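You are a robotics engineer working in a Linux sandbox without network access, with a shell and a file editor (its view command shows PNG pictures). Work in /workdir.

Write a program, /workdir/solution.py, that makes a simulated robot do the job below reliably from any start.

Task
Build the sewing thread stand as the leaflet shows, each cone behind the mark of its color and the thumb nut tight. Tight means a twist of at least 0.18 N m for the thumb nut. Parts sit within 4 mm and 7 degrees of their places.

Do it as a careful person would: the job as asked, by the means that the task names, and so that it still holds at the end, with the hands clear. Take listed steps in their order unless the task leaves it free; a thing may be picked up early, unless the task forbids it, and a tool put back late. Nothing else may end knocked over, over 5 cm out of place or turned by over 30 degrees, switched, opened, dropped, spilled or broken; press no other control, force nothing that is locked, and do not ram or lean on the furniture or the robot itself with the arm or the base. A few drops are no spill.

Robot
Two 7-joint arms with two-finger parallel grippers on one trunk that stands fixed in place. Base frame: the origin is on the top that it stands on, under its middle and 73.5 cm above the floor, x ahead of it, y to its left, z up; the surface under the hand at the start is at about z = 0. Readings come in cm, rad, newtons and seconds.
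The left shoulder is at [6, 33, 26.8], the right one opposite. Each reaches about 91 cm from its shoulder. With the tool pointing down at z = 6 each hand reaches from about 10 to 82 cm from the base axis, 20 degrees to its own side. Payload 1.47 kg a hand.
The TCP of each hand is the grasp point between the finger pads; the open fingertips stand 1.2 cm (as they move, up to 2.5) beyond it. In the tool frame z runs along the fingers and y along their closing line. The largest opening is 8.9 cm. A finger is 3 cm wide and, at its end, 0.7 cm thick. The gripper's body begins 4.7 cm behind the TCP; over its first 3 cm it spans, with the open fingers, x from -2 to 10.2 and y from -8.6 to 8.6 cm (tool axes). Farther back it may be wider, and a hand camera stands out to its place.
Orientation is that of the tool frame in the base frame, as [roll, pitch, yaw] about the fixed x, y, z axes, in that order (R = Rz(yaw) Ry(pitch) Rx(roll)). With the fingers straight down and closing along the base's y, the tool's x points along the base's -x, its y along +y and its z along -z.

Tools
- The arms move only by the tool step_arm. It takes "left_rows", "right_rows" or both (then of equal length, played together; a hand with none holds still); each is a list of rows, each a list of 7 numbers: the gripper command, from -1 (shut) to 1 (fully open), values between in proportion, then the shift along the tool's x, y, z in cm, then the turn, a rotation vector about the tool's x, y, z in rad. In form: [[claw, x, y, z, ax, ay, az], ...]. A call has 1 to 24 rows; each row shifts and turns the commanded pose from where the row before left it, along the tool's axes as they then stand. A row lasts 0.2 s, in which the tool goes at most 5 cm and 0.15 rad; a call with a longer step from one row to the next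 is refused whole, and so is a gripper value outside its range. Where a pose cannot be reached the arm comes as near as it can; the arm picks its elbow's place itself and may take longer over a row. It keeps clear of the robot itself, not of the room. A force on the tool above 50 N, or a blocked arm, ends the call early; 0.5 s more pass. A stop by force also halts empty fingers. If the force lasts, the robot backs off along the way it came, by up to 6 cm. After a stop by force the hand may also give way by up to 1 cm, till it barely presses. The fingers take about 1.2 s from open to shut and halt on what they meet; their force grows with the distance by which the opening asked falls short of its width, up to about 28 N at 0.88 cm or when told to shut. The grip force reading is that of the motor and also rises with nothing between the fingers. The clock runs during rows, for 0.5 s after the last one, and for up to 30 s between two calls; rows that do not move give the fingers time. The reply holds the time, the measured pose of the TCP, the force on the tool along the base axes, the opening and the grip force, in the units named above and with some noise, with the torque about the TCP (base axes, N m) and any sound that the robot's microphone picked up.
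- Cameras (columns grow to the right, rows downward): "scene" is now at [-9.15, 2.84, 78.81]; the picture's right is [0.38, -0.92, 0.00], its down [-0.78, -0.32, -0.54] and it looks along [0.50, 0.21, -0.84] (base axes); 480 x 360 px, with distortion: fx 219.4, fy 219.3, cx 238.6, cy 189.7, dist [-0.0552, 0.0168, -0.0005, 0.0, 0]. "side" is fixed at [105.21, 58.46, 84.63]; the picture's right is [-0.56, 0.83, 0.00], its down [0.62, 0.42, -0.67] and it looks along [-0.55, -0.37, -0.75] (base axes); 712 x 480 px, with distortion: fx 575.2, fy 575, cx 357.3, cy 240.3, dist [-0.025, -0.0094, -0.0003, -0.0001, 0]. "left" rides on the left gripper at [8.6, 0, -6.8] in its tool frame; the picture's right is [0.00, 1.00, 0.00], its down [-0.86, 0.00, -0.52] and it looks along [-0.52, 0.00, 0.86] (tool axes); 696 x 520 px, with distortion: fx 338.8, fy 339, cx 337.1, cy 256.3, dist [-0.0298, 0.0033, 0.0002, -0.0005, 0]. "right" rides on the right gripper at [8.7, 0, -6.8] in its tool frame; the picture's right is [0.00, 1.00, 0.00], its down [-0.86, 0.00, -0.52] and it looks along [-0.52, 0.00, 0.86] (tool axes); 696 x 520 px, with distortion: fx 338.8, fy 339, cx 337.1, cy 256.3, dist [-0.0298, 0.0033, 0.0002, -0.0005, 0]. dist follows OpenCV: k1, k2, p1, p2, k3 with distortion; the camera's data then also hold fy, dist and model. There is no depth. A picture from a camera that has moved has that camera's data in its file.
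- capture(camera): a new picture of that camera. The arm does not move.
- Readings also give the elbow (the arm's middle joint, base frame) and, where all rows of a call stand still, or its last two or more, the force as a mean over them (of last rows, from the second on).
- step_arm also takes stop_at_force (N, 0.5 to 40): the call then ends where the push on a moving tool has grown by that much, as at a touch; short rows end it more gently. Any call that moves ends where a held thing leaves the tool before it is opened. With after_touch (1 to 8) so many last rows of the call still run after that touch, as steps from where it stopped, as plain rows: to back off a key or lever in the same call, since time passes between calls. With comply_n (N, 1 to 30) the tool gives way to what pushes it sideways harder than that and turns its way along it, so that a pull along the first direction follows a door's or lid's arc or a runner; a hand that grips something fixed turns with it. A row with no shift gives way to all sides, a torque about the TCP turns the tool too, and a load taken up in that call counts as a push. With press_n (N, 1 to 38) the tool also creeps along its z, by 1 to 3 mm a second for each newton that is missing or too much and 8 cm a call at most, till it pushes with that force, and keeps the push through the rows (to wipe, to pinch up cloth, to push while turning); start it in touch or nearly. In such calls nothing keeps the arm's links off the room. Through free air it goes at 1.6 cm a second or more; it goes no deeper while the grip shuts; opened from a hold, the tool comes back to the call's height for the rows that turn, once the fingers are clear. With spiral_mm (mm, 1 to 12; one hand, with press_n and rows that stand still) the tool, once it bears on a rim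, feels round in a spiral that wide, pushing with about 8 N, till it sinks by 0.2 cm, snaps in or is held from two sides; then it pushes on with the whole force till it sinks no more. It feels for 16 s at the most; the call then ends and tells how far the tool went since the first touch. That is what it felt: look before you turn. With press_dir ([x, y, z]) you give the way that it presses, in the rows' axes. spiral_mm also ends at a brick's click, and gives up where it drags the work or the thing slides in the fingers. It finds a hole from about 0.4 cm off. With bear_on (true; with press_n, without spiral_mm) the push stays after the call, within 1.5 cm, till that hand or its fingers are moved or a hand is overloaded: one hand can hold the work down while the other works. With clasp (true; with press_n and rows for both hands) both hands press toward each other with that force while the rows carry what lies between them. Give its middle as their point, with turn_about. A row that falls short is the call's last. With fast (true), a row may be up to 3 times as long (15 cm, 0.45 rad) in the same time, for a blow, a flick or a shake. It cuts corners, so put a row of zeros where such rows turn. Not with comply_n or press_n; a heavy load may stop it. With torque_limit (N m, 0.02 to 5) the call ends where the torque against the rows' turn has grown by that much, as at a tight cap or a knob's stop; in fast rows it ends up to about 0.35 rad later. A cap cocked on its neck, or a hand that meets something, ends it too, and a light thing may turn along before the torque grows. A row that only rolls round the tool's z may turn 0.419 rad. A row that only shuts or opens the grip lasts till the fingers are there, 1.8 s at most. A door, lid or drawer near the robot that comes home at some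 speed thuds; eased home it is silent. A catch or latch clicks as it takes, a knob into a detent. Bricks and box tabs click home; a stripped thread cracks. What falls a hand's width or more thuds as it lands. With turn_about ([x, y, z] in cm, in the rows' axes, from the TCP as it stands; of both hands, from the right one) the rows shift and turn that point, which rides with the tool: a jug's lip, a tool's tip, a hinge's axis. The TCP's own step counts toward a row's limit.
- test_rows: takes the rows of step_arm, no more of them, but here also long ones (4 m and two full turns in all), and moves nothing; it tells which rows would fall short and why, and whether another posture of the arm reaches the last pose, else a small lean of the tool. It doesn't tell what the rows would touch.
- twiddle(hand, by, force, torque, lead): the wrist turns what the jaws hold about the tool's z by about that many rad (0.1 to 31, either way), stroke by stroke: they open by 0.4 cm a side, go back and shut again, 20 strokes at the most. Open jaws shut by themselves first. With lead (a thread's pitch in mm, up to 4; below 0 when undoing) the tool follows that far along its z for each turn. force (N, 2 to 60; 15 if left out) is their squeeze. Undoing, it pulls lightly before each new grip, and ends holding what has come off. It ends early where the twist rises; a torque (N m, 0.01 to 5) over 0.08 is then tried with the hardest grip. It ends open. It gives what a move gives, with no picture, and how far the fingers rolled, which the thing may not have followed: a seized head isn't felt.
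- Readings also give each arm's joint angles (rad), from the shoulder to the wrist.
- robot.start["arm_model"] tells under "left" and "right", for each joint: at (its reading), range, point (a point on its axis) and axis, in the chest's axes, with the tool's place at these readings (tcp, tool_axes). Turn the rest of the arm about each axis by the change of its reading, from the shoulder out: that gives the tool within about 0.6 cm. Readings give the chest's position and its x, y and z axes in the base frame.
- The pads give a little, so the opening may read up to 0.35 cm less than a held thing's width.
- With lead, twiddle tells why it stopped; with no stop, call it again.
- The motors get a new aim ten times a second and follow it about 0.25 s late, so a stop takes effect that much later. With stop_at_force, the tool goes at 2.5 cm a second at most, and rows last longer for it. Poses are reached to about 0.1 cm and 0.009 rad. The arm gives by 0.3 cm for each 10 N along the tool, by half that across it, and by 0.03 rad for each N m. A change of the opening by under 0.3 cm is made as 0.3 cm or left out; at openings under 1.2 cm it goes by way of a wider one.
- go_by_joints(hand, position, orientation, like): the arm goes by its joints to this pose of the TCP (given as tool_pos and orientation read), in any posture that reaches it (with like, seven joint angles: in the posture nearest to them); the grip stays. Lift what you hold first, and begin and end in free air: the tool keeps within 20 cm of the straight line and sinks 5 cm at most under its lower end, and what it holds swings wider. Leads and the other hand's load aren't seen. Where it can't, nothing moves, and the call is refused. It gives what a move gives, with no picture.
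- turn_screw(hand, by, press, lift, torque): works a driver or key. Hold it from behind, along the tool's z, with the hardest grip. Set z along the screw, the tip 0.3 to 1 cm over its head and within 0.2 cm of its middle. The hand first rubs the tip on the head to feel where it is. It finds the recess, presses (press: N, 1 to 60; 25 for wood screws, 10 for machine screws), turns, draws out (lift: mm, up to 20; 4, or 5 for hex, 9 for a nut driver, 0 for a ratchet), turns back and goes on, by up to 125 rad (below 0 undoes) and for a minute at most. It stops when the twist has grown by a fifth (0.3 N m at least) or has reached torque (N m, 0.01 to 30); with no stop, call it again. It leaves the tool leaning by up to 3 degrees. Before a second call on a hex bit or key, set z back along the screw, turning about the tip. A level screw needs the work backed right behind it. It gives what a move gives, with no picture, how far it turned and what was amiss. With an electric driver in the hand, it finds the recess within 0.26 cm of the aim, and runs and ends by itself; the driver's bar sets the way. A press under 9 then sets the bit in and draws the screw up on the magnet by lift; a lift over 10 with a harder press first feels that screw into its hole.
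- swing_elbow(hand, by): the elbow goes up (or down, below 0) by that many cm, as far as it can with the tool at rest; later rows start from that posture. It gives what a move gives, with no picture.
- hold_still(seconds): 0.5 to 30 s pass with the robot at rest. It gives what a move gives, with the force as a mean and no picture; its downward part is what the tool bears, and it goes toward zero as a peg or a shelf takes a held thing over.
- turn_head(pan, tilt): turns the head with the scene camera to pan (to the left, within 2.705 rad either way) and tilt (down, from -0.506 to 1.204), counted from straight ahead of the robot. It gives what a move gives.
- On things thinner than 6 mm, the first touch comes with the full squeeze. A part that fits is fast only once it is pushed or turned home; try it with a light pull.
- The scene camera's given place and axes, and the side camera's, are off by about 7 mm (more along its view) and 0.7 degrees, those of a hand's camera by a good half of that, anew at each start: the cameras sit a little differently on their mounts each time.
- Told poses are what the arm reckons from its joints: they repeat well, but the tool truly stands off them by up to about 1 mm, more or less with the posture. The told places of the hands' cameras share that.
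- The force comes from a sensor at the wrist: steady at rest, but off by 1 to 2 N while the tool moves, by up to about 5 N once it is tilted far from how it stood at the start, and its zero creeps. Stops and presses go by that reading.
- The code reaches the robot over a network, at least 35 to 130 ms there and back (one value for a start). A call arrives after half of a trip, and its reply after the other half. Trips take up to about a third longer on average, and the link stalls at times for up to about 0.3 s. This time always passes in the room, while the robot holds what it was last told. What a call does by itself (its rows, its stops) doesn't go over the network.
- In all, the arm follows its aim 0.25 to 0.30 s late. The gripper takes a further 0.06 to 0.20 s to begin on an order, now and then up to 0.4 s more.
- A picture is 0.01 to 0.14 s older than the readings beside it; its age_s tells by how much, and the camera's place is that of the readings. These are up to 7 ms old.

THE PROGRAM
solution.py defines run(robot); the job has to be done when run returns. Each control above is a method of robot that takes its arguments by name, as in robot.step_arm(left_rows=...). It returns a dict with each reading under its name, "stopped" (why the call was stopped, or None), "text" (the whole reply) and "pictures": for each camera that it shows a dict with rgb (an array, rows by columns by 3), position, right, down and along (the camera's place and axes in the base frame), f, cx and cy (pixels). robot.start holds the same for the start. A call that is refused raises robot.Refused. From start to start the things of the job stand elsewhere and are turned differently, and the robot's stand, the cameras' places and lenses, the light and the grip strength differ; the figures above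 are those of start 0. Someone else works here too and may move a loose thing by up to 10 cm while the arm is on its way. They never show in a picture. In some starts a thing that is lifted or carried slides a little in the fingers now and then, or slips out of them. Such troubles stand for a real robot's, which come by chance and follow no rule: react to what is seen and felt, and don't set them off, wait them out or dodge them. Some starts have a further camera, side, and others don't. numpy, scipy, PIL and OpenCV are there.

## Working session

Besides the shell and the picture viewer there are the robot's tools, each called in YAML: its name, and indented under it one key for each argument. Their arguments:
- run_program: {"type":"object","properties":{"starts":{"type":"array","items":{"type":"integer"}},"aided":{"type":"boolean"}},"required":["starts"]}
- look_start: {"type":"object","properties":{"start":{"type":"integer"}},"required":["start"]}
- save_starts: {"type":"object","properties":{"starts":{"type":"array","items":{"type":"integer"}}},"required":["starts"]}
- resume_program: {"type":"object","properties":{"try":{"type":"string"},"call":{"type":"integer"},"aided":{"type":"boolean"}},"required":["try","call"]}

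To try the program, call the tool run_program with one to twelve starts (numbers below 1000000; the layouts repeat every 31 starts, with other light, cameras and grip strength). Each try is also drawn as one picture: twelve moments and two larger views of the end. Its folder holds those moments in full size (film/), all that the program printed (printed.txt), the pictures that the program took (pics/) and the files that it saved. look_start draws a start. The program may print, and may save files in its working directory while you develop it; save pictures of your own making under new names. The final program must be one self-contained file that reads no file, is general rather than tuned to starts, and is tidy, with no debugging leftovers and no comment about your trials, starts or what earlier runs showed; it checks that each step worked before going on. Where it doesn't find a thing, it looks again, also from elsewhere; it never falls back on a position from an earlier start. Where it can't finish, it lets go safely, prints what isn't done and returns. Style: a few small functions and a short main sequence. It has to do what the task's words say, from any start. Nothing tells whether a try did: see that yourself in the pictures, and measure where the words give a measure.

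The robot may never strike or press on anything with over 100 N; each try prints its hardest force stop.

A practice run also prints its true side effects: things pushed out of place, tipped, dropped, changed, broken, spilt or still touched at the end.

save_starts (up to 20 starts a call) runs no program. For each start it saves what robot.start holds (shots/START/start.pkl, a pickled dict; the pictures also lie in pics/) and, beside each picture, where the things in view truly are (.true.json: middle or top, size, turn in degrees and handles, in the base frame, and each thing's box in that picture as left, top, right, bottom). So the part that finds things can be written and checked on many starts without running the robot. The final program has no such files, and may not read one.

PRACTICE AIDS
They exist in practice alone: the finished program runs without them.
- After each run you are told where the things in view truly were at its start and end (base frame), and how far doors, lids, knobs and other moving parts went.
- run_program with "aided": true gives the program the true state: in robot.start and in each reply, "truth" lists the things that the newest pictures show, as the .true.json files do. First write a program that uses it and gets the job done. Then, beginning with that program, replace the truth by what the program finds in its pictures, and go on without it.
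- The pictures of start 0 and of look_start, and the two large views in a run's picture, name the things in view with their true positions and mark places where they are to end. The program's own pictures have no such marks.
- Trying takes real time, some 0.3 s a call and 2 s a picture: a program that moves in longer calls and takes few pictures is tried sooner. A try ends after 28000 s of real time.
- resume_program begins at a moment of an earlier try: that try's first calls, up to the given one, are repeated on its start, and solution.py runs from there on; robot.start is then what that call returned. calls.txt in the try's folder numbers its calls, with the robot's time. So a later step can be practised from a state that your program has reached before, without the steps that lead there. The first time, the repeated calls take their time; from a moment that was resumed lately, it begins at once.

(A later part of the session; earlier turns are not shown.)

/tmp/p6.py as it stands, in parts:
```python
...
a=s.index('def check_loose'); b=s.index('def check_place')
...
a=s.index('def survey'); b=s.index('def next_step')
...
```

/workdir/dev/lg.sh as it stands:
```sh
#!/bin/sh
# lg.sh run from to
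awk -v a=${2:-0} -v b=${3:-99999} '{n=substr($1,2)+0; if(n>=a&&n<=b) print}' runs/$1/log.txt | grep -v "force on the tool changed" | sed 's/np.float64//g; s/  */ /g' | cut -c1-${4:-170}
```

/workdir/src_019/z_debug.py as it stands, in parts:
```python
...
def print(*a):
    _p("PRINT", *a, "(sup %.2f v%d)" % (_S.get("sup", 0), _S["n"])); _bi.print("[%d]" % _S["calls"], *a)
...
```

run_program:
  starts: [105,106,107,108,109,110,111,112,113,114]
  aided: true

```text
start 105: the program ran to its end; ended at 897 s after 390 calls; force stops 0; side effects: none; picture: runs/020_start105/film.png
truly, at the start (base frame, cm): thread stand foot middle [50.0, 10.5, 2.7], turned -180.0 degrees; mast middle [67.0, 8.5, 8.7], turned -180.0 degrees; spindle middle [34.0, 19.0, 4.9], turned -180.0 degrees; cone holder middle [78.3, 16.8, 2.5], turned 57.0 degrees; red mini cone middle [24.5, 8.5, 4.5], turned -180.0 degrees; spindle middle [29.5, 19.0, 4.9], turned -180.0 degrees; cone holder middle [64.2, 33.7, 1.6], turned -74.0 degrees; yellow mini cone middle [82.9, 7.8, 4.5], turned 170.0 degrees; spindle middle [25.0, 19.0, 4.9], turned -180.0 degrees; cone holder middle [33.4, 30.5, 1.6], turned 83.0 degrees; blue mini cone middle [32.2, 8.5, 4.5], turned -180.0 degrees; guide arm middle [74.5, 23.5, 2.5], turned -180.0 degrees; thumb nut middle [16.0, 14.9, 1.7], turned 128.0 degrees; thread stand leaflet middle [51.2, -11.9, 13.3], turned 170.0 degrees; thread stand parts board middle [50.0, 16.0, 1.6], turned -180.0 degrees
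truly, at the end (base frame, cm): thread stand foot middle [50.0, 10.5, 2.7], turned 180.0 degrees; mast middle [50.0, 6.7, 10.1], turned 178.0 degrees; spindle middle [50.0, 12.7, 6.3], turned -164.0 degrees; cone holder middle [58.6, 12.6, 5.3], turned -3.0 degrees; red mini cone middle [58.6, 12.7, 7.8], turned 10.0 degrees; spindle middle [41.5, 12.7, 6.3], turned -150.0 degrees; cone holder middle [41.5, 12.7, 5.3], turned 52.0 degrees; yellow mini cone middle [50.1, 12.9, 7.8], turned 95.0 degrees; spindle middle [58.5, 12.7, 6.3], turned -135.0 degrees; cone holder middle [50.0, 12.8, 5.3], turned 65.0 degrees; blue mini cone middle [41.5, 12.8, 7.8], turned 15.0 degrees; guide arm middle [50.0, 6.7, 16.2], turned 177.0 degrees; thumb nut middle [50.0, 6.7, 17.4], turned -136.0 degrees; thread stand leaflet middle [51.2, -11.9, 13.3], turned 170.0 degrees; thread stand parts board middle [50.0, 16.0, 1.6], turned -180.0 degrees
[390] The thread stand is built and its thumb nut is tight.

start 106: the program ran to its end; ended at 901 s after 410 calls; force stops 0; side effects: none; picture: runs/020_start106/film.png
truly, at the start (base frame, cm): thread stand foot middle [51.3, 9.4, 2.7], turned -180.0 degrees; mast middle [68.3, 7.5, 8.7], turned -180.0 degrees; spindle middle [35.2, 17.8, 4.9], turned -180.0 degrees; cone holder middle [86.4, 8.3, 2.5], turned 157.0 degrees; red mini cone middle [22.0, 6.5, 4.5], turned -104.0 degrees; spindle middle [30.7, 17.7, 4.9], turned -180.0 degrees; cone holder middle [64.4, 28.2, 2.1], turned 175.0 degrees; yellow mini cone middle [75.3, 7.6, 4.5], turned -180.0 degrees; spindle middle [26.2, 17.7, 4.9], turned -180.0 degrees; cone holder middle [36.2, 33.0, 1.6], turned -180.0 degrees; blue mini cone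 middle [33.5, 7.3, 4.5], turned -180.0 degrees; guide arm middle [75.7, 22.6, 2.5], turned -180.0 degrees; thumb nut middle [19.6, 14.6, 1.7], turned -78.0 degrees; thread stand leaflet middle [52.6, -10.1, 13.3], turned -178.0 degrees; thread stand parts board middle [51.2, 14.9, 1.6], turned -180.0 degrees
truly, at the end (base frame, cm): thread stand foot middle [51.3, 9.4, 2.7], turned -180.0 degrees; mast middle [51.3, 5.6, 10.1], turned 180.0 degrees; spindle middle [51.2, 11.6, 6.3], turned -164.0 degrees; cone holder middle [59.8, 11.6, 5.3], turned 97.0 degrees; red mini cone middle [59.8, 11.6, 7.8], turned -39.0 degrees; spindle middle [42.8, 11.5, 6.3], turned -149.0 degrees; cone holder middle [51.2, 11.5, 5.3], turned -50.0 degrees; yellow mini cone middle [51.2, 11.5, 7.8], turned 91.0 degrees; spindle middle [59.8, 11.6, 6.3], turned -119.0 degrees; cone holder middle [42.8, 11.5, 5.3], turned -30.0 degrees; blue mini cone middle [42.8, 11.5, 7.8], turned 165.0 degrees; guide arm middle [51.3, 5.6, 16.2], turned 178.0 degrees; thumb nut middle [51.3, 5.6, 17.4], turned 10.0 degrees; thread stand leaflet middle [52.6, -10.1, 13.3], turned -178.0 degrees; thread stand parts board middle [51.2, 14.9, 1.6], turned -180.0 degrees
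[410] The thread stand is built and its thumb nut is tight.

start 107: the program ran to its end; ended at 986 s after 439 calls; force stops 0; side effects: none; picture: runs/020_start107/film.png
truly, at the start (base frame, cm): thread stand foot middle [50.0, 10.6, 2.7], turned -180.0 degrees; mast middle [67.0, 8.5, 8.7], turned -180.0 degrees; spindle middle [34.0, 19.0, 4.9], turned -180.0 degrees; cone holder middle [81.4, -3.6, 1.6], turned -100.0 degrees; red mini cone middle [24.5, 8.5, 4.5], turned -180.0 degrees; spindle middle [29.5, 19.0, 4.9], turned -180.0 degrees; cone holder middle [53.7, 25.5, 2.5], turned 120.0 degrees; yellow mini cone middle [74.6, 9.3, 4.5], turned -127.0 degrees; spindle middle [25.0, 19.0, 4.9], turned -180.0 degrees; cone holder middle [43.8, 31.7, 1.6], turned 135.0 degrees; blue mini cone middle [33.3, 9.0, 4.5], turned 25.0 degrees; guide arm middle [74.5, 23.5, 2.5], turned -180.0 degrees; thumb nut middle [20.0, 20.6, 1.7], turned -2.0 degrees; thread stand leaflet middle [48.1, -9.3, 13.3], turned 175.0 degrees; thread stand parts board middle [50.0, 16.0, 1.6], turned -180.0 degrees
truly, at the end (base frame, cm): thread stand foot middle [50.0, 10.6, 2.7], turned -180.0 degrees; mast middle [50.0, 6.7, 10.1], turned 179.0 degrees; spindle middle [50.0, 12.7, 6.3], turned -165.0 degrees; cone holder middle [58.6, 12.7, 5.3], turned -158.0 degrees; red mini cone middle [58.5, 12.8, 7.8], turned 20.0 degrees; spindle middle [41.5, 12.7, 6.3], turned -151.0 degrees; cone holder middle [50.0, 12.8, 5.3], turned 61.0 degrees; yellow mini cone middle [50.1, 12.8, 7.8], turned 158.0 degrees; spindle middle [58.5, 12.7, 6.3], turned -120.0 degrees; cone holder middle [41.6, 12.7, 5.3], turned -90.0 degrees; blue mini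 cone middle [41.5, 12.7, 7.8], turned -141.0 degrees; guide arm middle [50.0, 6.7, 16.2], turned 177.0 degrees; thumb nut middle [50.0, 6.7, 17.4], turned 82.0 degrees; thread stand leaflet middle [48.1, -9.3, 13.3], turned 175.0 degrees; thread stand parts board middle [50.0, 16.0, 1.6], turned -180.0 degrees
[290] Setback: the cone is not where it was.
[439] The thread stand is built and its thumb nut is tight.

start 108: the program ran to its end; ended at 906 s after 392 calls; force stops 0; side effects: none; picture: runs/020_start108/film.png
truly, at the start (base frame, cm): thread stand foot middle [52.7, 19.1, 2.6], turned 84.0 degrees; mast middle [71.9, 8.0, 8.7], turned -180.0 degrees; spindle middle [38.9, 18.3, 4.9], turned -180.0 degrees; cone holder middle [66.9, 33.0, 1.6], turned 29.0 degrees; red mini cone middle [29.4, 7.8, 4.5], turned -180.0 degrees; spindle middle [34.4, 18.3, 4.9], turned -180.0 degrees; cone holder middle [69.2, 16.1, 2.5], turned -33.0 degrees; yellow mini cone middle [78.9, 8.0, 4.5], turned -180.0 degrees; spindle middle [29.9, 18.3, 4.9], turned -180.0 degrees; cone holder middle [35.1, 26.7, 2.5], turned -103.0 degrees; blue mini cone middle [37.1, 7.8, 4.5], turned -180.0 degrees; guide arm middle [79.4, 23.0, 2.5], turned -180.0 degrees; thumb nut middle [22.9, 21.3, 1.7], turned -180.0 degrees; thread stand leaflet middle [52.5, -7.8, 13.3], turned 180.0 degrees; thread stand parts board middle [54.9, 15.4, 1.6], turned -180.0 degrees
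truly, at the end (base frame, cm): thread stand foot middle [52.7, 19.1, 2.6], turned 84.0 degrees; mast middle [48.9, 19.6, 9.9], turned 84.0 degrees; spindle middle [54.9, 19.0, 6.2], turned -35.0 degrees; cone holder middle [55.7, 27.5, 5.1], turned 23.0 degrees; red mini cone middle [54.1, 10.5, 7.7], turned 25.0 degrees; spindle middle [55.7, 27.4, 6.1], turned -141.0 degrees; cone holder middle [54.8, 19.0, 5.2], turned -67.0 degrees; yellow mini cone middle [54.8, 18.9, 7.6], turned 54.0 degrees; spindle middle [54.1, 10.5, 6.3], turned 25.0 degrees; cone holder middle [54.1, 10.5, 5.3], turned 71.0 degrees; blue mini cone middle [55.7, 27.5, 7.5], turned 40.0 degrees; guide arm middle [48.9, 19.7, 16.1], turned 83.0 degrees; thumb nut middle [48.9, 19.7, 17.3], turned 165.0 degrees; thread stand leaflet middle [52.5, -7.8, 13.3], turned 180.0 degrees; thread stand parts board middle [54.9, 15.4, 1.6], turned -180.0 degrees
[392] The thread stand is built and its thumb nut is tight.

start 109: the program ran to its end; ended at 914 s after 424 calls; force stops 0; side effects: none; picture: runs/020_start109/film.png
truly, at the start (base frame, cm): thread stand foot middle [50.0, 10.5, 2.7], turned -180.0 degrees; mast middle [67.0, 8.5, 8.7], turned -180.0 degrees; spindle middle [34.0, 19.0, 4.9], turned -180.0 degrees; cone holder middle [58.1, 33.2, 1.6], turned 25.0 degrees; red mini cone middle [24.5, 8.5, 4.5], turned -180.0 degrees; spindle middle [29.5, 19.0, 4.9], turned -180.0 degrees; cone holder middle [79.8, -2.9, 1.6], turned 95.0 degrees; yellow mini cone middle [84.7, 8.7, 4.5], turned -84.0 degrees; spindle middle [25.0, 19.0, 4.9], turned -180.0 degrees; cone holder middle [18.0, 32.3, 1.6], turned -115.0 degrees; blue mini cone middle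 [31.4, 9.7, 4.5], turned 37.0 degrees; guide arm middle [74.5, 23.5, 2.5], turned -180.0 degrees; thumb nut middle [19.6, 18.9, 1.7], turned -72.0 degrees; thread stand leaflet middle [48.2, -11.6, 13.3], turned 175.0 degrees; thread stand parts board middle [50.0, 16.0, 1.6], turned -180.0 degrees
truly, at the end (base frame, cm): thread stand foot middle [50.0, 10.5, 2.7], turned 180.0 degrees; mast middle [50.0, 6.7, 10.1], turned 179.0 degrees; spindle middle [50.0, 12.7, 6.3], turned -165.0 degrees; cone holder middle [50.0, 12.6, 5.3], turned -33.0 degrees; red mini cone middle [58.6, 12.6, 7.8], turned 15.0 degrees; spindle middle [41.5, 12.7, 6.3], turned -150.0 degrees; cone holder middle [58.6, 12.7, 5.3], turned 49.0 degrees; yellow mini cone middle [50.0, 12.6, 7.8], turned -174.0 degrees; spindle middle [58.5, 12.7, 6.3], turned -135.0 degrees; cone holder middle [41.5, 12.7, 5.3], turned 80.0 degrees; blue mini cone middle [41.4, 12.6, 7.8], turned 22.0 degrees; guide arm middle [50.0, 6.7, 16.2], turned 176.0 degrees; thumb nut middle [50.0, 6.7, 17.4], turned 12.0 degrees; thread stand leaflet middle [48.2, -11.6, 13.3], turned 175.0 degrees; thread stand parts board middle [50.0, 16.0, 1.6], turned 180.0 degrees
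[424] The thread stand is built and its thumb nut is tight.

start 110: the program ran to its end; ended at 1032 s after 471 calls; force stops 0; side effects: none; picture: runs/020_start110/film.png
truly, at the start (base frame, cm): thread stand foot middle [50.0, 10.5, 2.7], turned -180.0 degrees; mast middle [67.0, 8.5, 8.7], turned -180.0 degrees; spindle middle [34.0, 19.0, 4.9], turned -180.0 degrees; cone holder middle [58.1, 21.4, 2.5], turned -175.0 degrees; red mini cone middle [24.5, 8.5, 4.5], turned -180.0 degrees; spindle middle [29.5, 19.0, 4.9], turned -180.0 degrees; cone holder middle [63.8, 31.8, 1.6], turned -132.0 degrees; yellow mini cone middle [74.3, 7.1, 4.5], turned -144.0 degrees; spindle middle [25.0, 19.0, 4.9], turned -180.0 degrees; cone holder middle [20.9, -6.1, 1.6], turned -113.0 degrees; blue mini cone middle [32.2, 8.5, 4.5], turned -180.0 degrees; guide arm middle [74.5, 23.5, 2.5], turned -180.0 degrees; thumb nut middle [18.0, 22.0, 1.7], turned -180.0 degrees; thread stand leaflet middle [51.4, -10.4, 13.3], turned 176.0 degrees; thread stand parts board middle [50.0, 16.0, 1.6], turned -180.0 degrees
truly, at the end (base frame, cm): thread stand foot middle [50.0, 10.5, 2.7], turned 180.0 degrees; mast middle [50.0, 6.7, 10.1], turned 180.0 degrees; spindle middle [50.0, 12.7, 6.3], turned -166.0 degrees; cone holder middle [50.1, 12.6, 5.3], turned 141.0 degrees; red mini cone middle [58.5, 12.6, 7.8], turned 60.0 degrees; spindle middle [41.5, 12.7, 6.3], turned -150.0 degrees; cone holder middle [58.6, 12.6, 5.3], turned -114.0 degrees; yellow mini cone middle [50.1, 12.6, 7.8], turned 141.0 degrees; spindle middle [58.5, 12.7, 6.3], turned 28.0 degrees; cone holder middle [41.6, 12.7, 5.3], turned -83.0 degrees; blue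 mini cone middle [41.6, 12.8, 7.8], turned 15.0 degrees; guide arm middle [50.0, 6.7, 16.2], turned 179.0 degrees; thumb nut middle [50.0, 6.7, 17.4], turned -94.0 degrees; thread stand leaflet middle [51.4, -10.4, 13.3], turned 176.0 degrees; thread stand parts board middle [50.0, 16.0, 1.6], turned 180.0 degrees
[158] Setback: the spindle slipped out.
[471] The thread stand is built and its thumb nut is tight.

start 111: the program ran to its end; ended at 876 s after 400 calls; force stops 0; side effects: none; picture: runs/020_start111/film.png
truly, at the start (base frame, cm): thread stand foot middle [50.0, 10.5, 2.7], turned -180.0 degrees; mast middle [67.0, 8.5, 8.7], turned -180.0 degrees; spindle middle [34.0, 19.0, 4.9], turned -180.0 degrees; cone holder middle [68.0, 31.7, 1.6], turned 12.0 degrees; red mini cone middle [24.5, 8.5, 4.5], turned -180.0 degrees; spindle middle [29.5, 19.0, 4.9], turned -180.0 degrees; cone holder middle [46.7, 22.8, 2.5], turned -58.0 degrees; yellow mini cone middle [73.4, 10.3, 4.5], turned -125.0 degrees; spindle middle [25.0, 19.0, 4.9], turned -180.0 degrees; cone holder middle [11.1, 13.9, 2.3], turned -95.0 degrees; blue mini cone middle [32.2, 8.5, 4.5], turned -180.0 degrees; guide arm middle [74.5, 23.5, 2.5], turned -180.0 degrees; thumb nut middle [18.0, 22.0, 1.7], turned -180.0 degrees; thread stand leaflet middle [49.8, -11.4, 13.3], turned 177.0 degrees; thread stand parts board middle [50.0, 16.0, 1.6], turned -180.0 degrees
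truly, at the end (base frame, cm): thread stand foot middle [50.0, 10.5, 2.7], turned 180.0 degrees; mast middle [50.0, 6.7, 10.1], turned 180.0 degrees; spindle middle [50.0, 12.7, 6.3], turned -165.0 degrees; cone holder middle [58.6, 12.7, 5.3], turned -17.0 degrees; red mini cone middle [58.7, 12.6, 7.8], turned 15.0 degrees; spindle middle [41.5, 12.7, 6.3], turned -148.0 degrees; cone holder middle [50.0, 12.7, 5.3], turned -89.0 degrees; yellow mini cone middle [49.9, 12.6, 7.8], turned 174.0 degrees; spindle middle [58.5, 12.7, 6.3], turned -134.0 degrees; cone holder middle [41.5, 12.7, 5.3], turned 175.0 degrees; blue mini cone middle [41.5, 12.7, 7.8], turned 165.0 degrees; guide arm middle [50.0, 6.7, 16.2], turned 179.0 degrees; thumb nut middle [50.0, 6.7, 17.4], turned -95.0 degrees; thread stand leaflet middle [49.8, -11.4, 13.3], turned 177.0 degrees; thread stand parts board middle [50.0, 16.0, 1.6], turned 180.0 degrees
[400] The thread stand is built and its thumb nut is tight.

start 112: the program ran to its end; ended at 1053 s after 505 calls; force stops 0; side effects: none; picture: runs/020_start112/film.png
truly, at the start (base frame, cm): thread stand foot middle [49.9, 10.0, 2.7], turned 179.0 degrees; mast middle [66.8, 7.6, 8.7], turned 179.0 degrees; spindle middle [34.1, 18.9, 4.9], turned 179.0 degrees; cone holder middle [85.6, 2.0, 2.3], turned 82.0 degrees; red mini cone middle [24.3, 8.6, 4.5], turned 179.0 degrees; spindle middle [29.6, 19.0, 4.9], turned 179.0 degrees; cone holder middle [69.5, 32.4, 1.6], turned -161.0 degrees; yellow mini cone middle [72.7, 6.2, 4.5], turned 27.0 degrees; spindle middle [25.1, 19.1, 4.9], turned 179.0 degrees; cone holder middle [22.1, 31.6, 1.6], turned -143.0 degrees; blue mini cone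 middle [32.0, 8.4, 4.5], turned 179.0 degrees; guide arm middle [74.7, 22.4, 2.5], turned 179.0 degrees; thumb nut middle [19.9, 20.1, 1.7], turned -79.0 degrees; thread stand leaflet middle [50.2, -9.9, 13.3], turned -178.0 degrees; thread stand parts board middle [50.0, 15.5, 1.6], turned 179.0 degrees
truly, at the end (base frame, cm): thread stand foot middle [49.9, 10.0, 2.7], turned 179.0 degrees; mast middle [49.8, 6.1, 10.1], turned 179.0 degrees; spindle middle [49.9, 12.2, 6.3], turned -167.0 degrees; cone holder middle [58.4, 11.9, 5.3], turned 20.0 degrees; red mini cone middle [58.4, 11.9, 7.8], turned -114.0 degrees; spindle middle [41.4, 12.4, 6.3], turned -154.0 degrees; cone holder middle [50.0, 12.2, 5.3], turned 138.0 degrees; yellow mini cone middle [50.0, 12.2, 7.8], turned -49.0 degrees; spindle middle [58.4, 11.9, 6.3], turned -137.0 degrees; cone holder middle [41.5, 12.3, 5.3], turned 39.0 degrees; blue mini cone middle [41.5, 12.3, 7.8], turned 9.0 degrees; guide arm middle [49.7, 6.1, 16.2], turned 177.0 degrees; thumb nut middle [49.8, 6.1, 17.4], turned 4.0 degrees; thread stand leaflet middle [50.2, -9.9, 13.3], turned -178.0 degrees; thread stand parts board middle [50.0, 15.5, 1.6], turned 179.0 degrees
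[316] Setback: the cone slipped out.
[505] The thread stand is built and its thumb nut is tight.

start 113: the program ran to its end; ended at 905 s after 405 calls; force stops 0; side effects: none; picture: runs/020_start113/film.png
truly, at the start (base frame, cm): thread stand foot middle [50.0, 10.5, 2.7], turned -180.0 degrees; mast middle [67.0, 8.5, 8.7], turned -180.0 degrees; spindle middle [34.0, 19.0, 4.9], turned -180.0 degrees; cone holder middle [60.4, 33.3, 1.6], turned 67.0 degrees; red mini cone middle [24.5, 8.5, 4.5], turned -180.0 degrees; spindle middle [29.5, 19.0, 4.9], turned -180.0 degrees; cone holder middle [77.7, -5.2, 1.6], turned -96.0 degrees; yellow mini cone middle [74.0, 8.5, 4.5], turned -180.0 degrees; spindle middle [25.0, 19.0, 4.9], turned -180.0 degrees; cone holder middle [18.2, 27.2, 2.5], turned 7.0 degrees; blue mini cone middle [32.2, 8.5, 4.5], turned -180.0 degrees; guide arm middle [74.5, 23.5, 2.5], turned -180.0 degrees; thumb nut middle [18.0, 22.0, 1.7], turned -180.0 degrees; thread stand leaflet middle [47.5, -11.2, 13.3], turned -180.0 degrees; thread stand parts board middle [50.0, 16.0, 1.6], turned -180.0 degrees
truly, at the end (base frame, cm): thread stand foot middle [50.0, 10.5, 2.7], turned 180.0 degrees; mast middle [50.0, 6.7, 10.1], turned 179.0 degrees; spindle middle [50.0, 12.7, 6.3], turned -165.0 degrees; cone holder middle [50.1, 12.6, 5.3], turned 3.0 degrees; red mini cone middle [58.6, 12.8, 7.8], turned 15.0 degrees; spindle middle [41.5, 12.7, 6.3], turned -29.0 degrees; cone holder middle [58.6, 12.7, 5.3], turned -170.0 degrees; yellow mini cone middle [50.1, 12.6, 7.8], turned 120.0 degrees; spindle middle [58.5, 12.7, 6.3], turned -134.0 degrees; cone holder middle [41.6, 12.8,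 5.3], turned -141.0 degrees; blue mini cone middle [41.6, 12.7, 7.8], turned 169.0 degrees; guide arm middle [50.1, 6.7, 16.2], turned 178.0 degrees; thumb nut middle [50.0, 6.7, 17.4], turned -96.0 degrees; thread stand leaflet middle [47.5, -11.2, 13.3], turned -180.0 degrees; thread stand parts board middle [50.0, 16.0, 1.6], turned -180.0 degrees
[405] The thread stand is built and its thumb nut is tight.

start 114: the program ran to its end; ended at 1004 s after 451 calls; force stops 0; side effects: none; picture: runs/020_start114/film.png
truly, at the start (base frame, cm): thread stand foot middle [50.0, 10.6, 2.7], turned -180.0 degrees; mast middle [67.0, 8.5, 8.7], turned -180.0 degrees; spindle middle [34.0, 19.0, 4.9], turned -180.0 degrees; cone holder middle [71.0, 31.2, 1.6], turned 62.0 degrees; red mini cone middle [24.5, 8.5, 4.5], turned -180.0 degrees; spindle middle [29.5, 19.0, 4.9], turned -180.0 degrees; cone holder middle [54.0, 21.5, 2.5], turned -76.0 degrees; yellow mini cone middle [83.2, 6.6, 4.5], turned 46.0 degrees; spindle middle [25.0, 19.0, 4.9], turned -180.0 degrees; cone holder middle [36.2, 27.6, 2.5], turned 0.0 degrees; blue mini cone middle [32.2, 8.5, 4.5], turned -180.0 degrees; guide arm middle [74.5, 23.5, 2.5], turned -180.0 degrees; thumb nut middle [18.7, 12.1, 1.7], turned 179.0 degrees; thread stand leaflet middle [47.6, -9.6, 13.3], turned 179.0 degrees; thread stand parts board middle [50.0, 16.0, 1.6], turned -180.0 degrees
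truly, at the end (base frame, cm): thread stand foot middle [50.0, 10.6, 2.7], turned -180.0 degrees; mast middle [50.0, 6.7, 10.1], turned 178.0 degrees; spindle middle [50.0, 12.7, 6.3], turned -164.0 degrees; cone holder middle [58.5, 12.6, 5.3], turned 17.0 degrees; red mini cone middle [58.5, 12.7, 7.8], turned 14.0 degrees; spindle middle [41.5, 12.7, 6.3], turned -149.0 degrees; cone holder middle [50.1, 12.8, 5.3], turned -136.0 degrees; yellow mini cone middle [50.1, 12.7, 7.8], turned -23.0 degrees; spindle middle [58.5, 12.7, 6.3], turned -138.0 degrees; cone holder middle [41.6, 12.7, 5.3], turned 165.0 degrees; blue mini cone middle [41.6, 12.7, 7.8], turned 15.0 degrees; guide arm middle [50.0, 6.7, 16.2], turned 176.0 degrees; thumb nut middle [50.0, 6.7, 17.4], turned -115.0 degrees; thread stand leaflet middle [47.6, -9.6, 13.3], turned 179.0 degrees; thread stand parts board middle [50.0, 16.0, 1.6], turned -180.0 degrees
[257] Setback: the cone is not where it was.
[451] The thread stand is built and its thumb nut is tight.
```

```bash
cd /workdir; for s in 105 106 107 108 109 110 111 112 113 114; do echo "== $s"; python - <<E
import re
L=open('runs/020_start$s/log.txt').read().split('\n')
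cur=None;out=[]
for l in L:
    m=re.search(r'PUT (\w+)',l)
    if m: cur=[m.group(1),0]; out.append(cur)
    if ' lower ' in l and cur: cur[1]+=1
print(' '.join('%s:%d'%(a[:2],b) for a,b in out))
E
grep -A4 "TAKE left guide" runs/020_start$s/log.txt | grep sight | cut -c1-150; grep -A8 "PUT guide" runs/020_start$s/log.txt | grep -E "grip|lower|sight" | cut -c1-150; done
```

```text
== 105
ma:2 sp:2 sp:2 sp:2 ho:2 ho:2 ho:2 co:2 co:2 co:2 gu:3 nu:2
[313 606s]   sight v56 guide sup 1.00 moved [ 0.07 -0.09  0.07  0.23 -0.01  0.06] err(mm) [-0.6 -0.4  0.6] tilt 2.3/0
[316 612s]   sight v57 guide sup 0.96 moved [ 0.72 -0.46  0.33  0.    0.2   0.01] err(mm) [ 0.2 -0.7  1. ] tilt 0.2/0
[323 625s]   grip v58 sup 0.97 moved [ 0.01 -0.15  0.07  0.    0.04 -0.07] err(mm) [-0.1  0.1  1.4] tilt 0.3/0
[323 625s]   sight v58 mast sup 0.81 moved [-0.11  0.02  0.   -0.15 -0.06 -0.62] err(mm) [ 0.3 -0.8  0.1] tilt 0.5/0
[326 632s]   lower -0.29 F [-0.3, 0.2, -0.5] gap 2.2
[327 634s]   lower 0.51 F [-0.5, -0.1, 0.6] gap 2.2
[330 636s]   grip v59 sup 0.91 moved [ 0.04 -0.06  0.05  0.   -0.01  0.  ] err(mm) [-0.3 -0.   1.1] tilt 0.3/1
== 106
ma:2 sp:2 sp:3 sp:2 ho:2 ho:2 ho:2 co:2 co:2 co:2 gu:4 nu:2
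[327 605s]   sight v57 guide sup 0.98 moved [ 0.08 -0.41  0.02 -0.01 -0.09  0.02] err(mm) [-1.1 -1.2 -0.2] tilt 0.5/0
[330 611s]   sight v58 guide sup 0.92 moved [ 0.58 -0.23  0.26  0.    0.3   0.06] err(mm) [-0.5 -1.4  0.1] tilt 0.4/0
[337 623s]   grip v59 sup 0.92 moved [ 0.23 -0.21  0.02  0.01  0.06 -0.02] err(mm) [-0.6 -1.  -0.3] tilt 0.7/0
[337 623s]   sight v59 mast sup 0.82 moved [ 0.02 -0.01 -0.   -0.05 -0.26 -0.09] err(mm) [-0.7 -1.4 -0.7] tilt 0.2/0
[340 630s]   lower -0.35 F [0.2, 0.0, 1.4] gap 2.19
[341 632s]   lower 0.45 F [-0.2, 0.0, 2.5] gap 2.19
[344 634s]   grip v60 sup 0.95 moved [ 0.04 -0.05 -0.01  0.01  0.04  0.04] err(mm) [-0.3 -0.7 -0.1] tilt 0.1/1
== 107
ma:2 sp:2 sp:2 sp:2 ho:2 ho:2 ho:2 co:2 co:2 co:2 gu:2 nu:2
[368 704s]   sight v70 guide sup 0.99 moved [-0.07 -0.27  0.02 -0.4   0.13 -0.03] err(mm) [-0.5  0.1 -0.5] tilt 0.8/0
[371 709s]   sight v71 guide sup 0.97 moved [ 0.78 -0.03  0.2   0.    0.23  0.05] err(mm) [ 0.3  0.1 -0.3] tilt 0.4/0
[378 722s]   grip v72 sup 0.90 moved [ 0.07  0.09  0.07  0.   -0.12  0.11] err(mm) [ 0.7 -0.6  0.4] tilt 0.1/0
[378 722s]   sight v72 mast sup 0.82 moved [ 0.   -0.02 -0.    0.06  0.01 -0.13] err(mm) [-0.3  0.1 -1.3] tilt 0.4/0
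[383 730s]   lower -0.51 F [-0.1, 0.0, -0.5] gap 2.19
[384 733s]   lower 0.08 F [-0.3, 0.0, 0.5] gap 2.19
[388 740s]   sight v73 guide sup 1.00 moved [-0.9   0.09  0.13 -1.    0.23  0.05] err(mm) [ 0.  -0.   0.1] tilt 0.6/0
== 108
ma:2 sp:2 sp:2 sp:2 ho:2 ho:2 ho:2 co:2 co:2 co:2 gu:2 nu:2
[324 627s]   sight v56 guide sup 1.00 moved [-0.01 -0.07  0.07  0.26 -0.13 -0.08] err(mm) [-0.7 -0.4 -0.4] tilt 1.8/0
[327 633s]   sight v57 guide sup 0.94 moved [ 0.38 -0.02  0.36 -0.02  0.27  0.03] err(mm) [-0.3 -0.3 -0. ] tilt 0.3/0
[333 643s]   grip v58 sup 0.87 moved [ 0.    0.08  0.06 -0.    0.06  0.04] err(mm) [ 0.2 -0.3  0.4] tilt 0.7/1
[333 643s]   sight v58 mast sup 0.87 moved [ 0.07 -0.03  0.    0.09  0.08 -0.44] err(mm) [-0.1  0.3 -0.7] tilt 0.5/1
[336 650s]   lower -0.36 F [1.1, 0.4, 0.0] gap 2.21
[337 652s]   lower 0.06 F [0.6, 0.8, 5.8] gap 2.21
[341 660s]   sight v59 guide sup 0.98 moved [ 0.13 -0.87  0.05  1.29  0.24 -0.26] err(mm) [-0.2 -0.5 -0. ] tilt 1.8/1
[341 660s] TAKE left nut  [22.86 21.3   0.94] grip 0 open 4.8 hand 11 tilt 2 lean -10 head -45
== 109
ma:6 sp:2 sp:2 sp:2 ho:2 ho:2 ho:2 co:2 co:2 co:2 gu:4 nu:2
[339 620s]   sight v60 guide sup 0.99 moved [-0.26 -0.26  0.25  0.29 -0.02 -0.08] err(mm) [-0.4  0.   0.2] tilt 2.1/0
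[342 626s]   sight v61 guide sup 0.99 moved [-0.04 -0.49  0.32  0.01  0.08 -0.01] err(mm) [-0.4 -0.3  0.5] tilt 0.1/0
[349 638s]   grip v62 sup 0.96 moved [ 0.27  0.09 -0.01  0.    0.14 -0.02] err(mm) [ 0.2  0.4 -0. ] tilt 0.5/0
[349 638s]   sight v62 mast sup 0.75 moved [ 0.01 -0.02 -0.   -0.11 -0.13 -0.01] err(mm) [-0.6  0.3 -0.8] tilt 0.7/0
[354 647s]   lower -0.35 F [-0.3, 0.6, -0.5] gap 2.21
[355 649s]   lower 0.49 F [-0.2, 0.3, 0.3] gap 2.21
[358 650s]   grip v63 sup 0.93 moved [ 0.13  0.04  0.03 -0.    0.06 -0.01] err(mm) [-0.3  0.5  0.8] tilt 0.2/0
== 110
ma:4 sp:2 sp:2 sp:2 ho:2 ho:2 ho:2 co:2 co:2 co:2 gu:2 nu:2
[395 742s]   sight v72 guide sup 1.00 moved [ 0.15  0.36  0.05  0.38 -0.16 -0.02] err(mm) [0.  0.5 0.5] tilt 1.8/0
[398 748s]   sight v73 guide sup 0.99 moved [ 0.31 -0.79  0.19  0.02  0.15 -0.03] err(mm) [ 0.3 -0.1  0.7] tilt 0.1/0
[405 761s]   grip v74 sup 0.91 moved [-0.03 -0.11  0.04  0.    0.06 -0.02] err(mm) [ 0.4 -0.2  0.5] tilt 0.5/1
[405 761s]   sight v74 mast sup 0.76 moved [-0.1   0.02  0.   -0.23 -0.32 -0.64] err(mm) [ 0.1  0.4 -0.6] tilt 0.6/0
[412 771s]   lower -0.29 F [-0.1, -0.3, -0.6] gap 2.2
[413 773s]   lower 0.11 F [-0.4, -0.5, 1.0] gap 2.2
[417 780s]   sight v75 guide sup 0.98 moved [-0.51 -0.17  0.16 -0.92 -0.06 -0.17] err(mm) [-0.2  0.2  1. ] tilt 1.2/0
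== 111
ma:2 sp:2 sp:3 sp:2 ho:2 ho:2 ho:2 co:2 co:2 co:2 gu:2 nu:2
[330 595s]   sight v57 guide sup 1.00 moved [-0.38 -0.18  0.2   0.13  0.16 -0.13] err(mm) [1.3 0.2 0.3] tilt 3.3/0
[333 601s]   sight v58 guide sup 0.94 moved [ 0.53 -0.6  -0.09  0.04  0.25  0.07] err(mm) [ 1.8 -0.2  0.2] tilt 0.1/0
[340 614s]   grip v59 sup 0.95 moved [ 0.33  0.13 -0.12  0.01  0.12  0.15] err(mm) [ 1.6 -1.   0.7] tilt 0.4/0
[340 614s]   sight v59 mast sup 0.85 moved [0.05 0.01 0.01 0.18 0.18 0.25] err(mm) [ 1.2 -0.9 -1.7] tilt 0.3/0
[344 621s]   lower -0.33 F [-0.3, -0.1, -0.8] gap 2.19
[345 624s]   lower 0.14 F [-0.5, 0.0, 0.1] gap 2.19
[349 630s]   sight v60 guide sup 1.00 moved [-0.36  0.33  0.01 -0.18  0.61 -0.09] err(mm) [ 1.1 -0.1  0.5] tilt 0.1/0
== 112
ma:2 sp:3 sp:2 sp:2 ho:2 ho:2 ho:2 co:2 co:2 co:2 gu:9 nu:2
[391 738s]   sight v71 guide sup 0.98 moved [-0.02  0.04 -0.06  0.02  0.2  -0.05] err(mm) [-0.6  0.6  0.3] tilt 1.3/0
[394 743s]   sight v72 guide sup 0.96 moved [-0.47  0.54  0.39 -0.02 -0.13 -0.06] err(mm) [-0.1  0.2  0.7] tilt 0.2/0
[401 756s]   grip v73 sup 0.91 moved [-0.27 -0.1  -0.64  0.    1.62 -0.05] err(mm) [-0.1  0.1  1.1] tilt 1.6/2
[401 756s]   sight v73 mast sup 0.81 moved [ 0.1  -0.04 -0.    0.39 -0.22 -0.45] err(mm) [0.2 0.  0. ] tilt 0.9/0
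[406 764s]   lower -0.38 F [-0.2, 0.4, -0.3] gap 2.2
[407 766s]   lower 0.51 F [-0.1, 0.3, 0.5] gap 2.2
[410 768s]   grip v74 sup 0.91 moved [-0.    0.02 -0.03  0.   -0.01 -0.  ] err(mm) [0.2 0.4 2.1] tilt 0.1/0
== 113
ma:2 sp:2 sp:2 sp:2 ho:2 ho:2 ho:2 co:2 co:3 co:2 gu:2 nu:2
[332 618s]   sight v57 guide sup 1.00 moved [ 0.13 -0.42 -0.11  0.01 -0.09 -0.05] err(mm) [ 0.4  0.  -1.2] tilt 1.4/0
[335 624s]   sight v58 guide sup 0.98 moved [ 0.3  -0.2   0.24  0.01  0.17 -0.02] err(mm) [ 0.7 -0.1 -1. ] tilt 0.1/0
[342 637s]   grip v59 sup 0.93 moved [-0.03 -0.04  0.09  0.    0.04 -0.07] err(mm) [ 1.1 -0.7 -0.2] tilt 0.0/0
[342 637s]   sight v59 mast sup 0.81 moved [ 0.01 -0.02 -0.    0.24 -0.29 -0.09] err(mm) [ 1.  -0.3 -1.6] tilt 0.2/0
[347 645s]   lower -0.40 F [0.3, -0.2, 0.2] gap 2.21
[348 648s]   lower 0.13 F [-0.4, -0.2, 1.0] gap 2.21
[352 655s]   sight v60 guide sup 0.98 moved [-0.84  0.58  0.23 -1.36 -0.11 -0.01] err(mm) [ 0.8 -0.6 -0. ] tilt 1.1/0
== 114
ma:4 sp:2 sp:2 sp:2 ho:2 ho:2 ho:2 co:2 co:2 co:2 gu:2 nu:2
[380 720s]   sight v71 guide sup 1.00 moved [ 0.18 -0.23  0.06  0.23 -0.04  0.02] err(mm) [0.  0.6 0.9] tilt 2.2/0
[383 726s]   sight v72 guide sup 0.96 moved [ 0.31 -0.29  0.05  0.    0.29 -0.03] err(mm) [0.3 0.5 1. ] tilt 0.1/0
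[390 739s]   grip v73 sup 0.90 moved [ 0.18 -0.26  0.02  0.   -0.15 -0.17] err(mm) [0.1 0.3 0.6] tilt 0.4/0
[390 739s]   sight v73 mast sup 0.88 moved [ 0.01  0.01  0.   -0.16  0.12 -0.08] err(mm) [ 0.5  0.2 -1. ] tilt 0.1/0
[395 748s]   lower -0.24 F [-0.4, 0.3, -0.7] gap 2.21
[396 751s]   lower 0.12 F [-0.7, 0.8, 0.6] gap 2.21
[400 758s]   sight v74 guide sup 0.99 moved [-0.6   0.4   0.06 -0.23  0.38  0.06] err(mm) [ 0.5 -0.2  1.2] tilt 0.2/0
```

View /workdir/runs/020_start112/film.png

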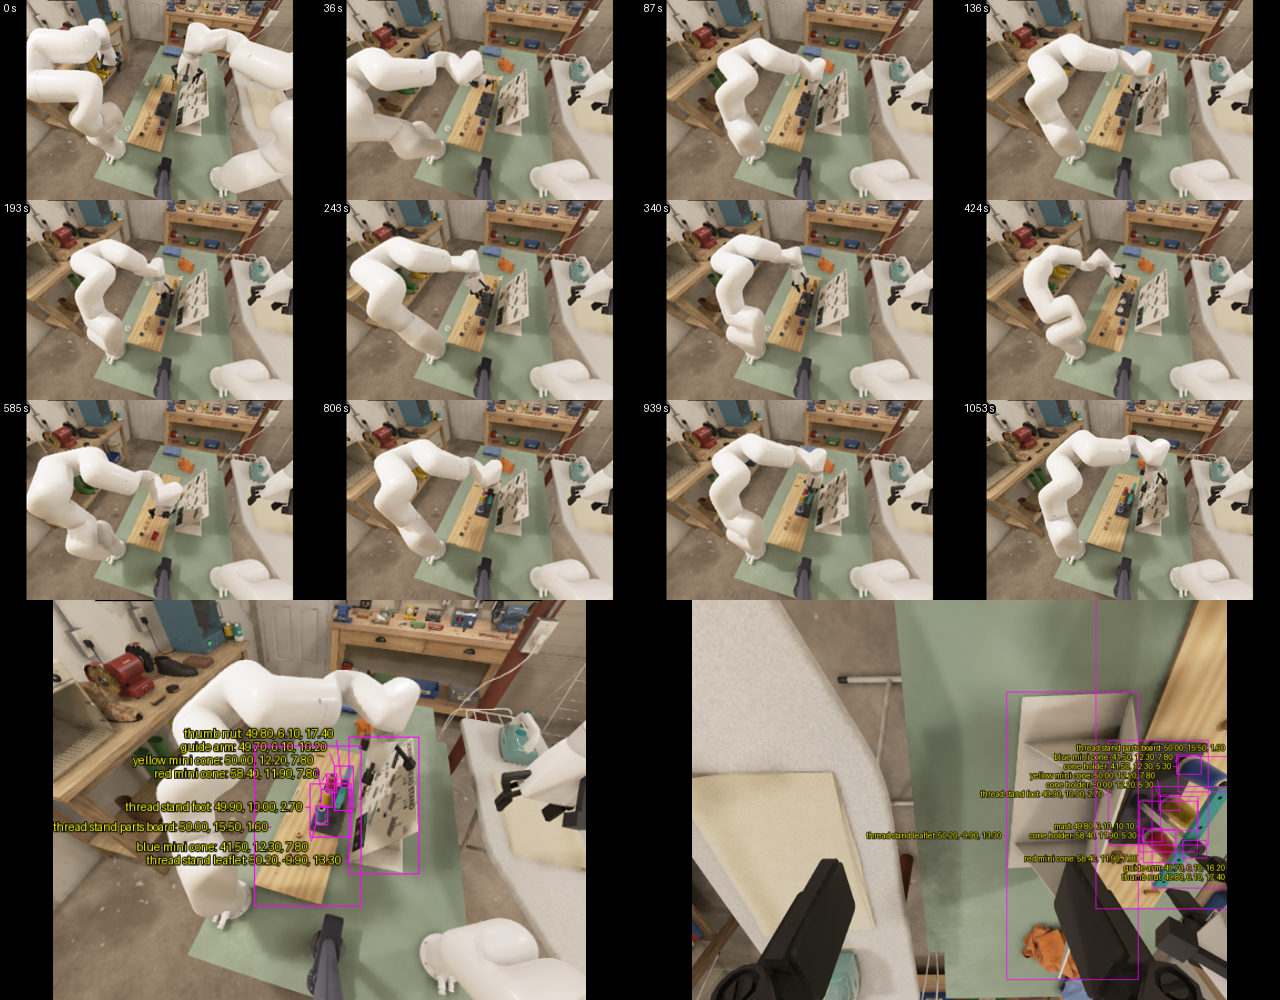

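```bash
cd /workdir; dev/lg.sh 020_start112 395 470 170 | grep -v "foot v"; dev/lg.sh 020_start109 0 90 170 | grep -A26 "PUT mast" | grep -v "foot v"
```

```text
[396 746s] taken gap 2.2
[399 755s] PUT guide [49.86 6.2 15.82] tilt 0 hand 10
[401 756s] grip v73 sup 0.91 moved [-0.27 -0.1 -0.64 0. 1.62 -0.05] err(mm) [-0.1 0.1 1.1] tilt 1.6/2
[401 756s] sight v73 mast sup 0.81 moved [ 0.1 -0.04 -0. 0.39 -0.22 -0.45] err(mm) [0.2 0. 0. ] tilt 0.9/0
[404 761s] centre [-0.97 0.49 0.67] 3
[405 762s] centre [ 0.32 0.04 -0.37] 1
[406 764s] lower -0.38 F [-0.2, 0.4, -0.3] gap 2.2
[407 766s] lower 0.51 F [-0.1, 0.3, 0.5] gap 2.2
[410 768s] grip v74 sup 0.91 moved [-0. 0.02 -0.03 0. -0.01 -0. ] err(mm) [0.2 0.4 2.1] tilt 0.1/0
[410 768s] sight v74 mast sup 0.23 moved [ 0. 0. 0. -0. 0. 0.] err(mm) [0.2 0. 0. ] tilt 0.9/0
[413 771s] centre [-0.16 0.74 0.9 ] 3
[414 773s] lower 0.51 F [-0.1, 0.5, 0.2] gap 2.2
[417 775s] grip v75 sup 0.91 moved [ 0.05 -0.01 -0.02 0. 0.05 0.02] err(mm) [0.1 0. 1.5] tilt 0.5/0
[417 775s] sight v75 mast sup 0.21 moved [ 0. 0. 0. -0. 0. 0.] err(mm) [0.2 0. 0. ] tilt 0.9/0
[419 777s] centre [ 0.1 -0.41 0.18] 2
[420 779s] lower 0.42 F [-0.2, 0.5, -0.3] gap 2.2
[423 780s] grip v76 sup 0.97 moved [ 0.18 0.07 0.03 0. -0.27 0.04] err(mm) [-0.1 -0.2 1.1] tilt 0.3/0
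[423 780s] sight v76 mast sup 0.25 moved [ 0. 0. 0. -0. 0. 0.] err(mm) [0.2 0. 0. ] tilt 0.9/0
[426 783s] centre [-0.05 -0.4 -0.4 ] 3
[427 785s] lower 0.48 F [-0.3, 0.5, 0.1] gap 2.2
[430 787s] grip v77 sup 0.97 moved [-0.03 -0.02 0.09 0. -0.14 0.01] err(mm) [0.5 0.4 1.6] tilt 0.3/0
[430 787s] sight v77 mast sup 0.23 moved [ 0. 0. 0. -0. 0. 0.] err(mm) [0.2 0. 0. ] tilt 0.9/0
[431 788s] centre [-0.2 0.35 0.53] 1
[432 790s] lower 0.46 F [-0.1, 0.2, -0.3] gap 2.2
[435 792s] grip v78 sup 0.98 moved [ 0.07 0.06 0.09 -0. -0.2 0.05] err(mm) [0.8 0.3 1.7] tilt 0.6/1
[435 792s] sight v78 mast sup 0.21 moved [ 0. 0. 0. -0. 0. 0.] err(mm) [0.2 0. 0. ] tilt 0.9/0
[436 793s] centre [0.46 0.02 0.74] 1
[437 794s] lower 0.47 F [-0.2, 0.3, 0.6] gap 2.2
[440 796s] grip v79 sup 0.98 moved [ 0.08 -0.02 0.01 0. -0.03 0. ] err(mm) [-0.1 -0.1 0.7] tilt 0.4/1
[440 796s] sight v79 mast sup 0.25 moved [ 0. 0. 0. -0. 0. 0.] err(mm) [0.2 0. 0. ] tilt 0.9/0
[441 798s] centre [-0.08 -0.21 0.53] 1
[442 799s] lower 0.48 F [-0.4, 0.3, 1.0] gap 2.2
[445 801s] grip v80 sup 0.95 moved [-0.04 0.01 0.07 0. -0.05 -0.01] err(mm) [0.4 0.6 0.8] tilt 0.1/0
[445 801s] sight v80 mast sup 0.25 moved [ 0. 0. 0. -0. 0. 0.] err(mm) [0.2 0. 0. ] tilt 0.9/0
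[448 804s] centre [-0.29 0.49 -0.4 ] 3
[449 806s] lower 0.07 F [-0.4, 0.4, 1.1] gap 2.2
[453 814s] sight v81 guide sup 0.98 moved [-0.5 0.33 0.17 -1.16 -0.1 -0.15] err(mm) [-0.1 0.4 1.1] tilt 1.3/0
[453 814s] TAKE left nut [19.86 20.06 0.96] grip 0 open 4.8 hand 19 tilt 2 lean -20 head -45
[458 826s] sight v82 nut sup 0.96 moved [ 0.46 -0.73 0.04 0.2 0.08 0. ] err(mm) [ 0.1 -0.9 0.7] tilt 1.5/0
[461 832s] sight v83 nut sup 0.76 moved [ 0.18 0.38 0.1 0.18 -0.07 -0. ] err(mm) [ 0.2 -0.5 0.8] tilt 1.3/0
[463 835s] taken gap 2.8
[466 845s] PUT nut [49.89 6.16 17.32] tilt 0 hand 20
[468 846s] grip v84 sup 0.73 moved [-0.13 -0.03 0.03 0.02 0.02 -0. ] err(mm) [0.5 0.6 0.5] tilt 0.2/1
[468 846s] sight v84 guide sup 0.96 moved [ 0.15 0.34 -0.21 0.04 -0.12 0.18] err(mm) [0.1 0.7 0.9] tilt 1.2/0
[470 850s] centre [-0.33 -0.22 0.28] 2
[70 138s] PUT mast [49.92 6.71 2.27] tilt 0 hand 1
[72 139s] grip v18 sup 0.68 moved [-0.33 0.43 0.06 0.13 0.08 -0.01] err(mm) [0. 1.3 0.4] tilt 0.2/1
[73 142s] centre [ 0.08 -0.36 -0.16] 1
[74 143s] centre [ 0.37 -0.03 0.14] 1
[75 145s] lower 0.47 F [-0.2, -0.2, 0.5] gap 2.88
[78 147s] grip v19 sup 0.61 moved [ 0.05 -0.07 -0.07 -0.02 -0.02 -0.01] err(mm) [-0.4 1. 0.1] tilt 0.2/1
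[80 149s] centre [ 0.2 -0.23 0.29] 2
[81 151s] lower 0.46 F [-0.5, 0.1, 0.5] gap 2.88
[84 152s] grip v20 sup 0.66 moved [-0.08 -0.13 0. -0.05 0.01 -0.02] err(mm) [-0.4 1.2 -0. ] tilt 0.2/1
[87 155s] centre [-0.36 -0.64 0.61] 3
[88 157s] lower 0.29 F [-0.3, -0.1, -0.5] gap 2.88
```

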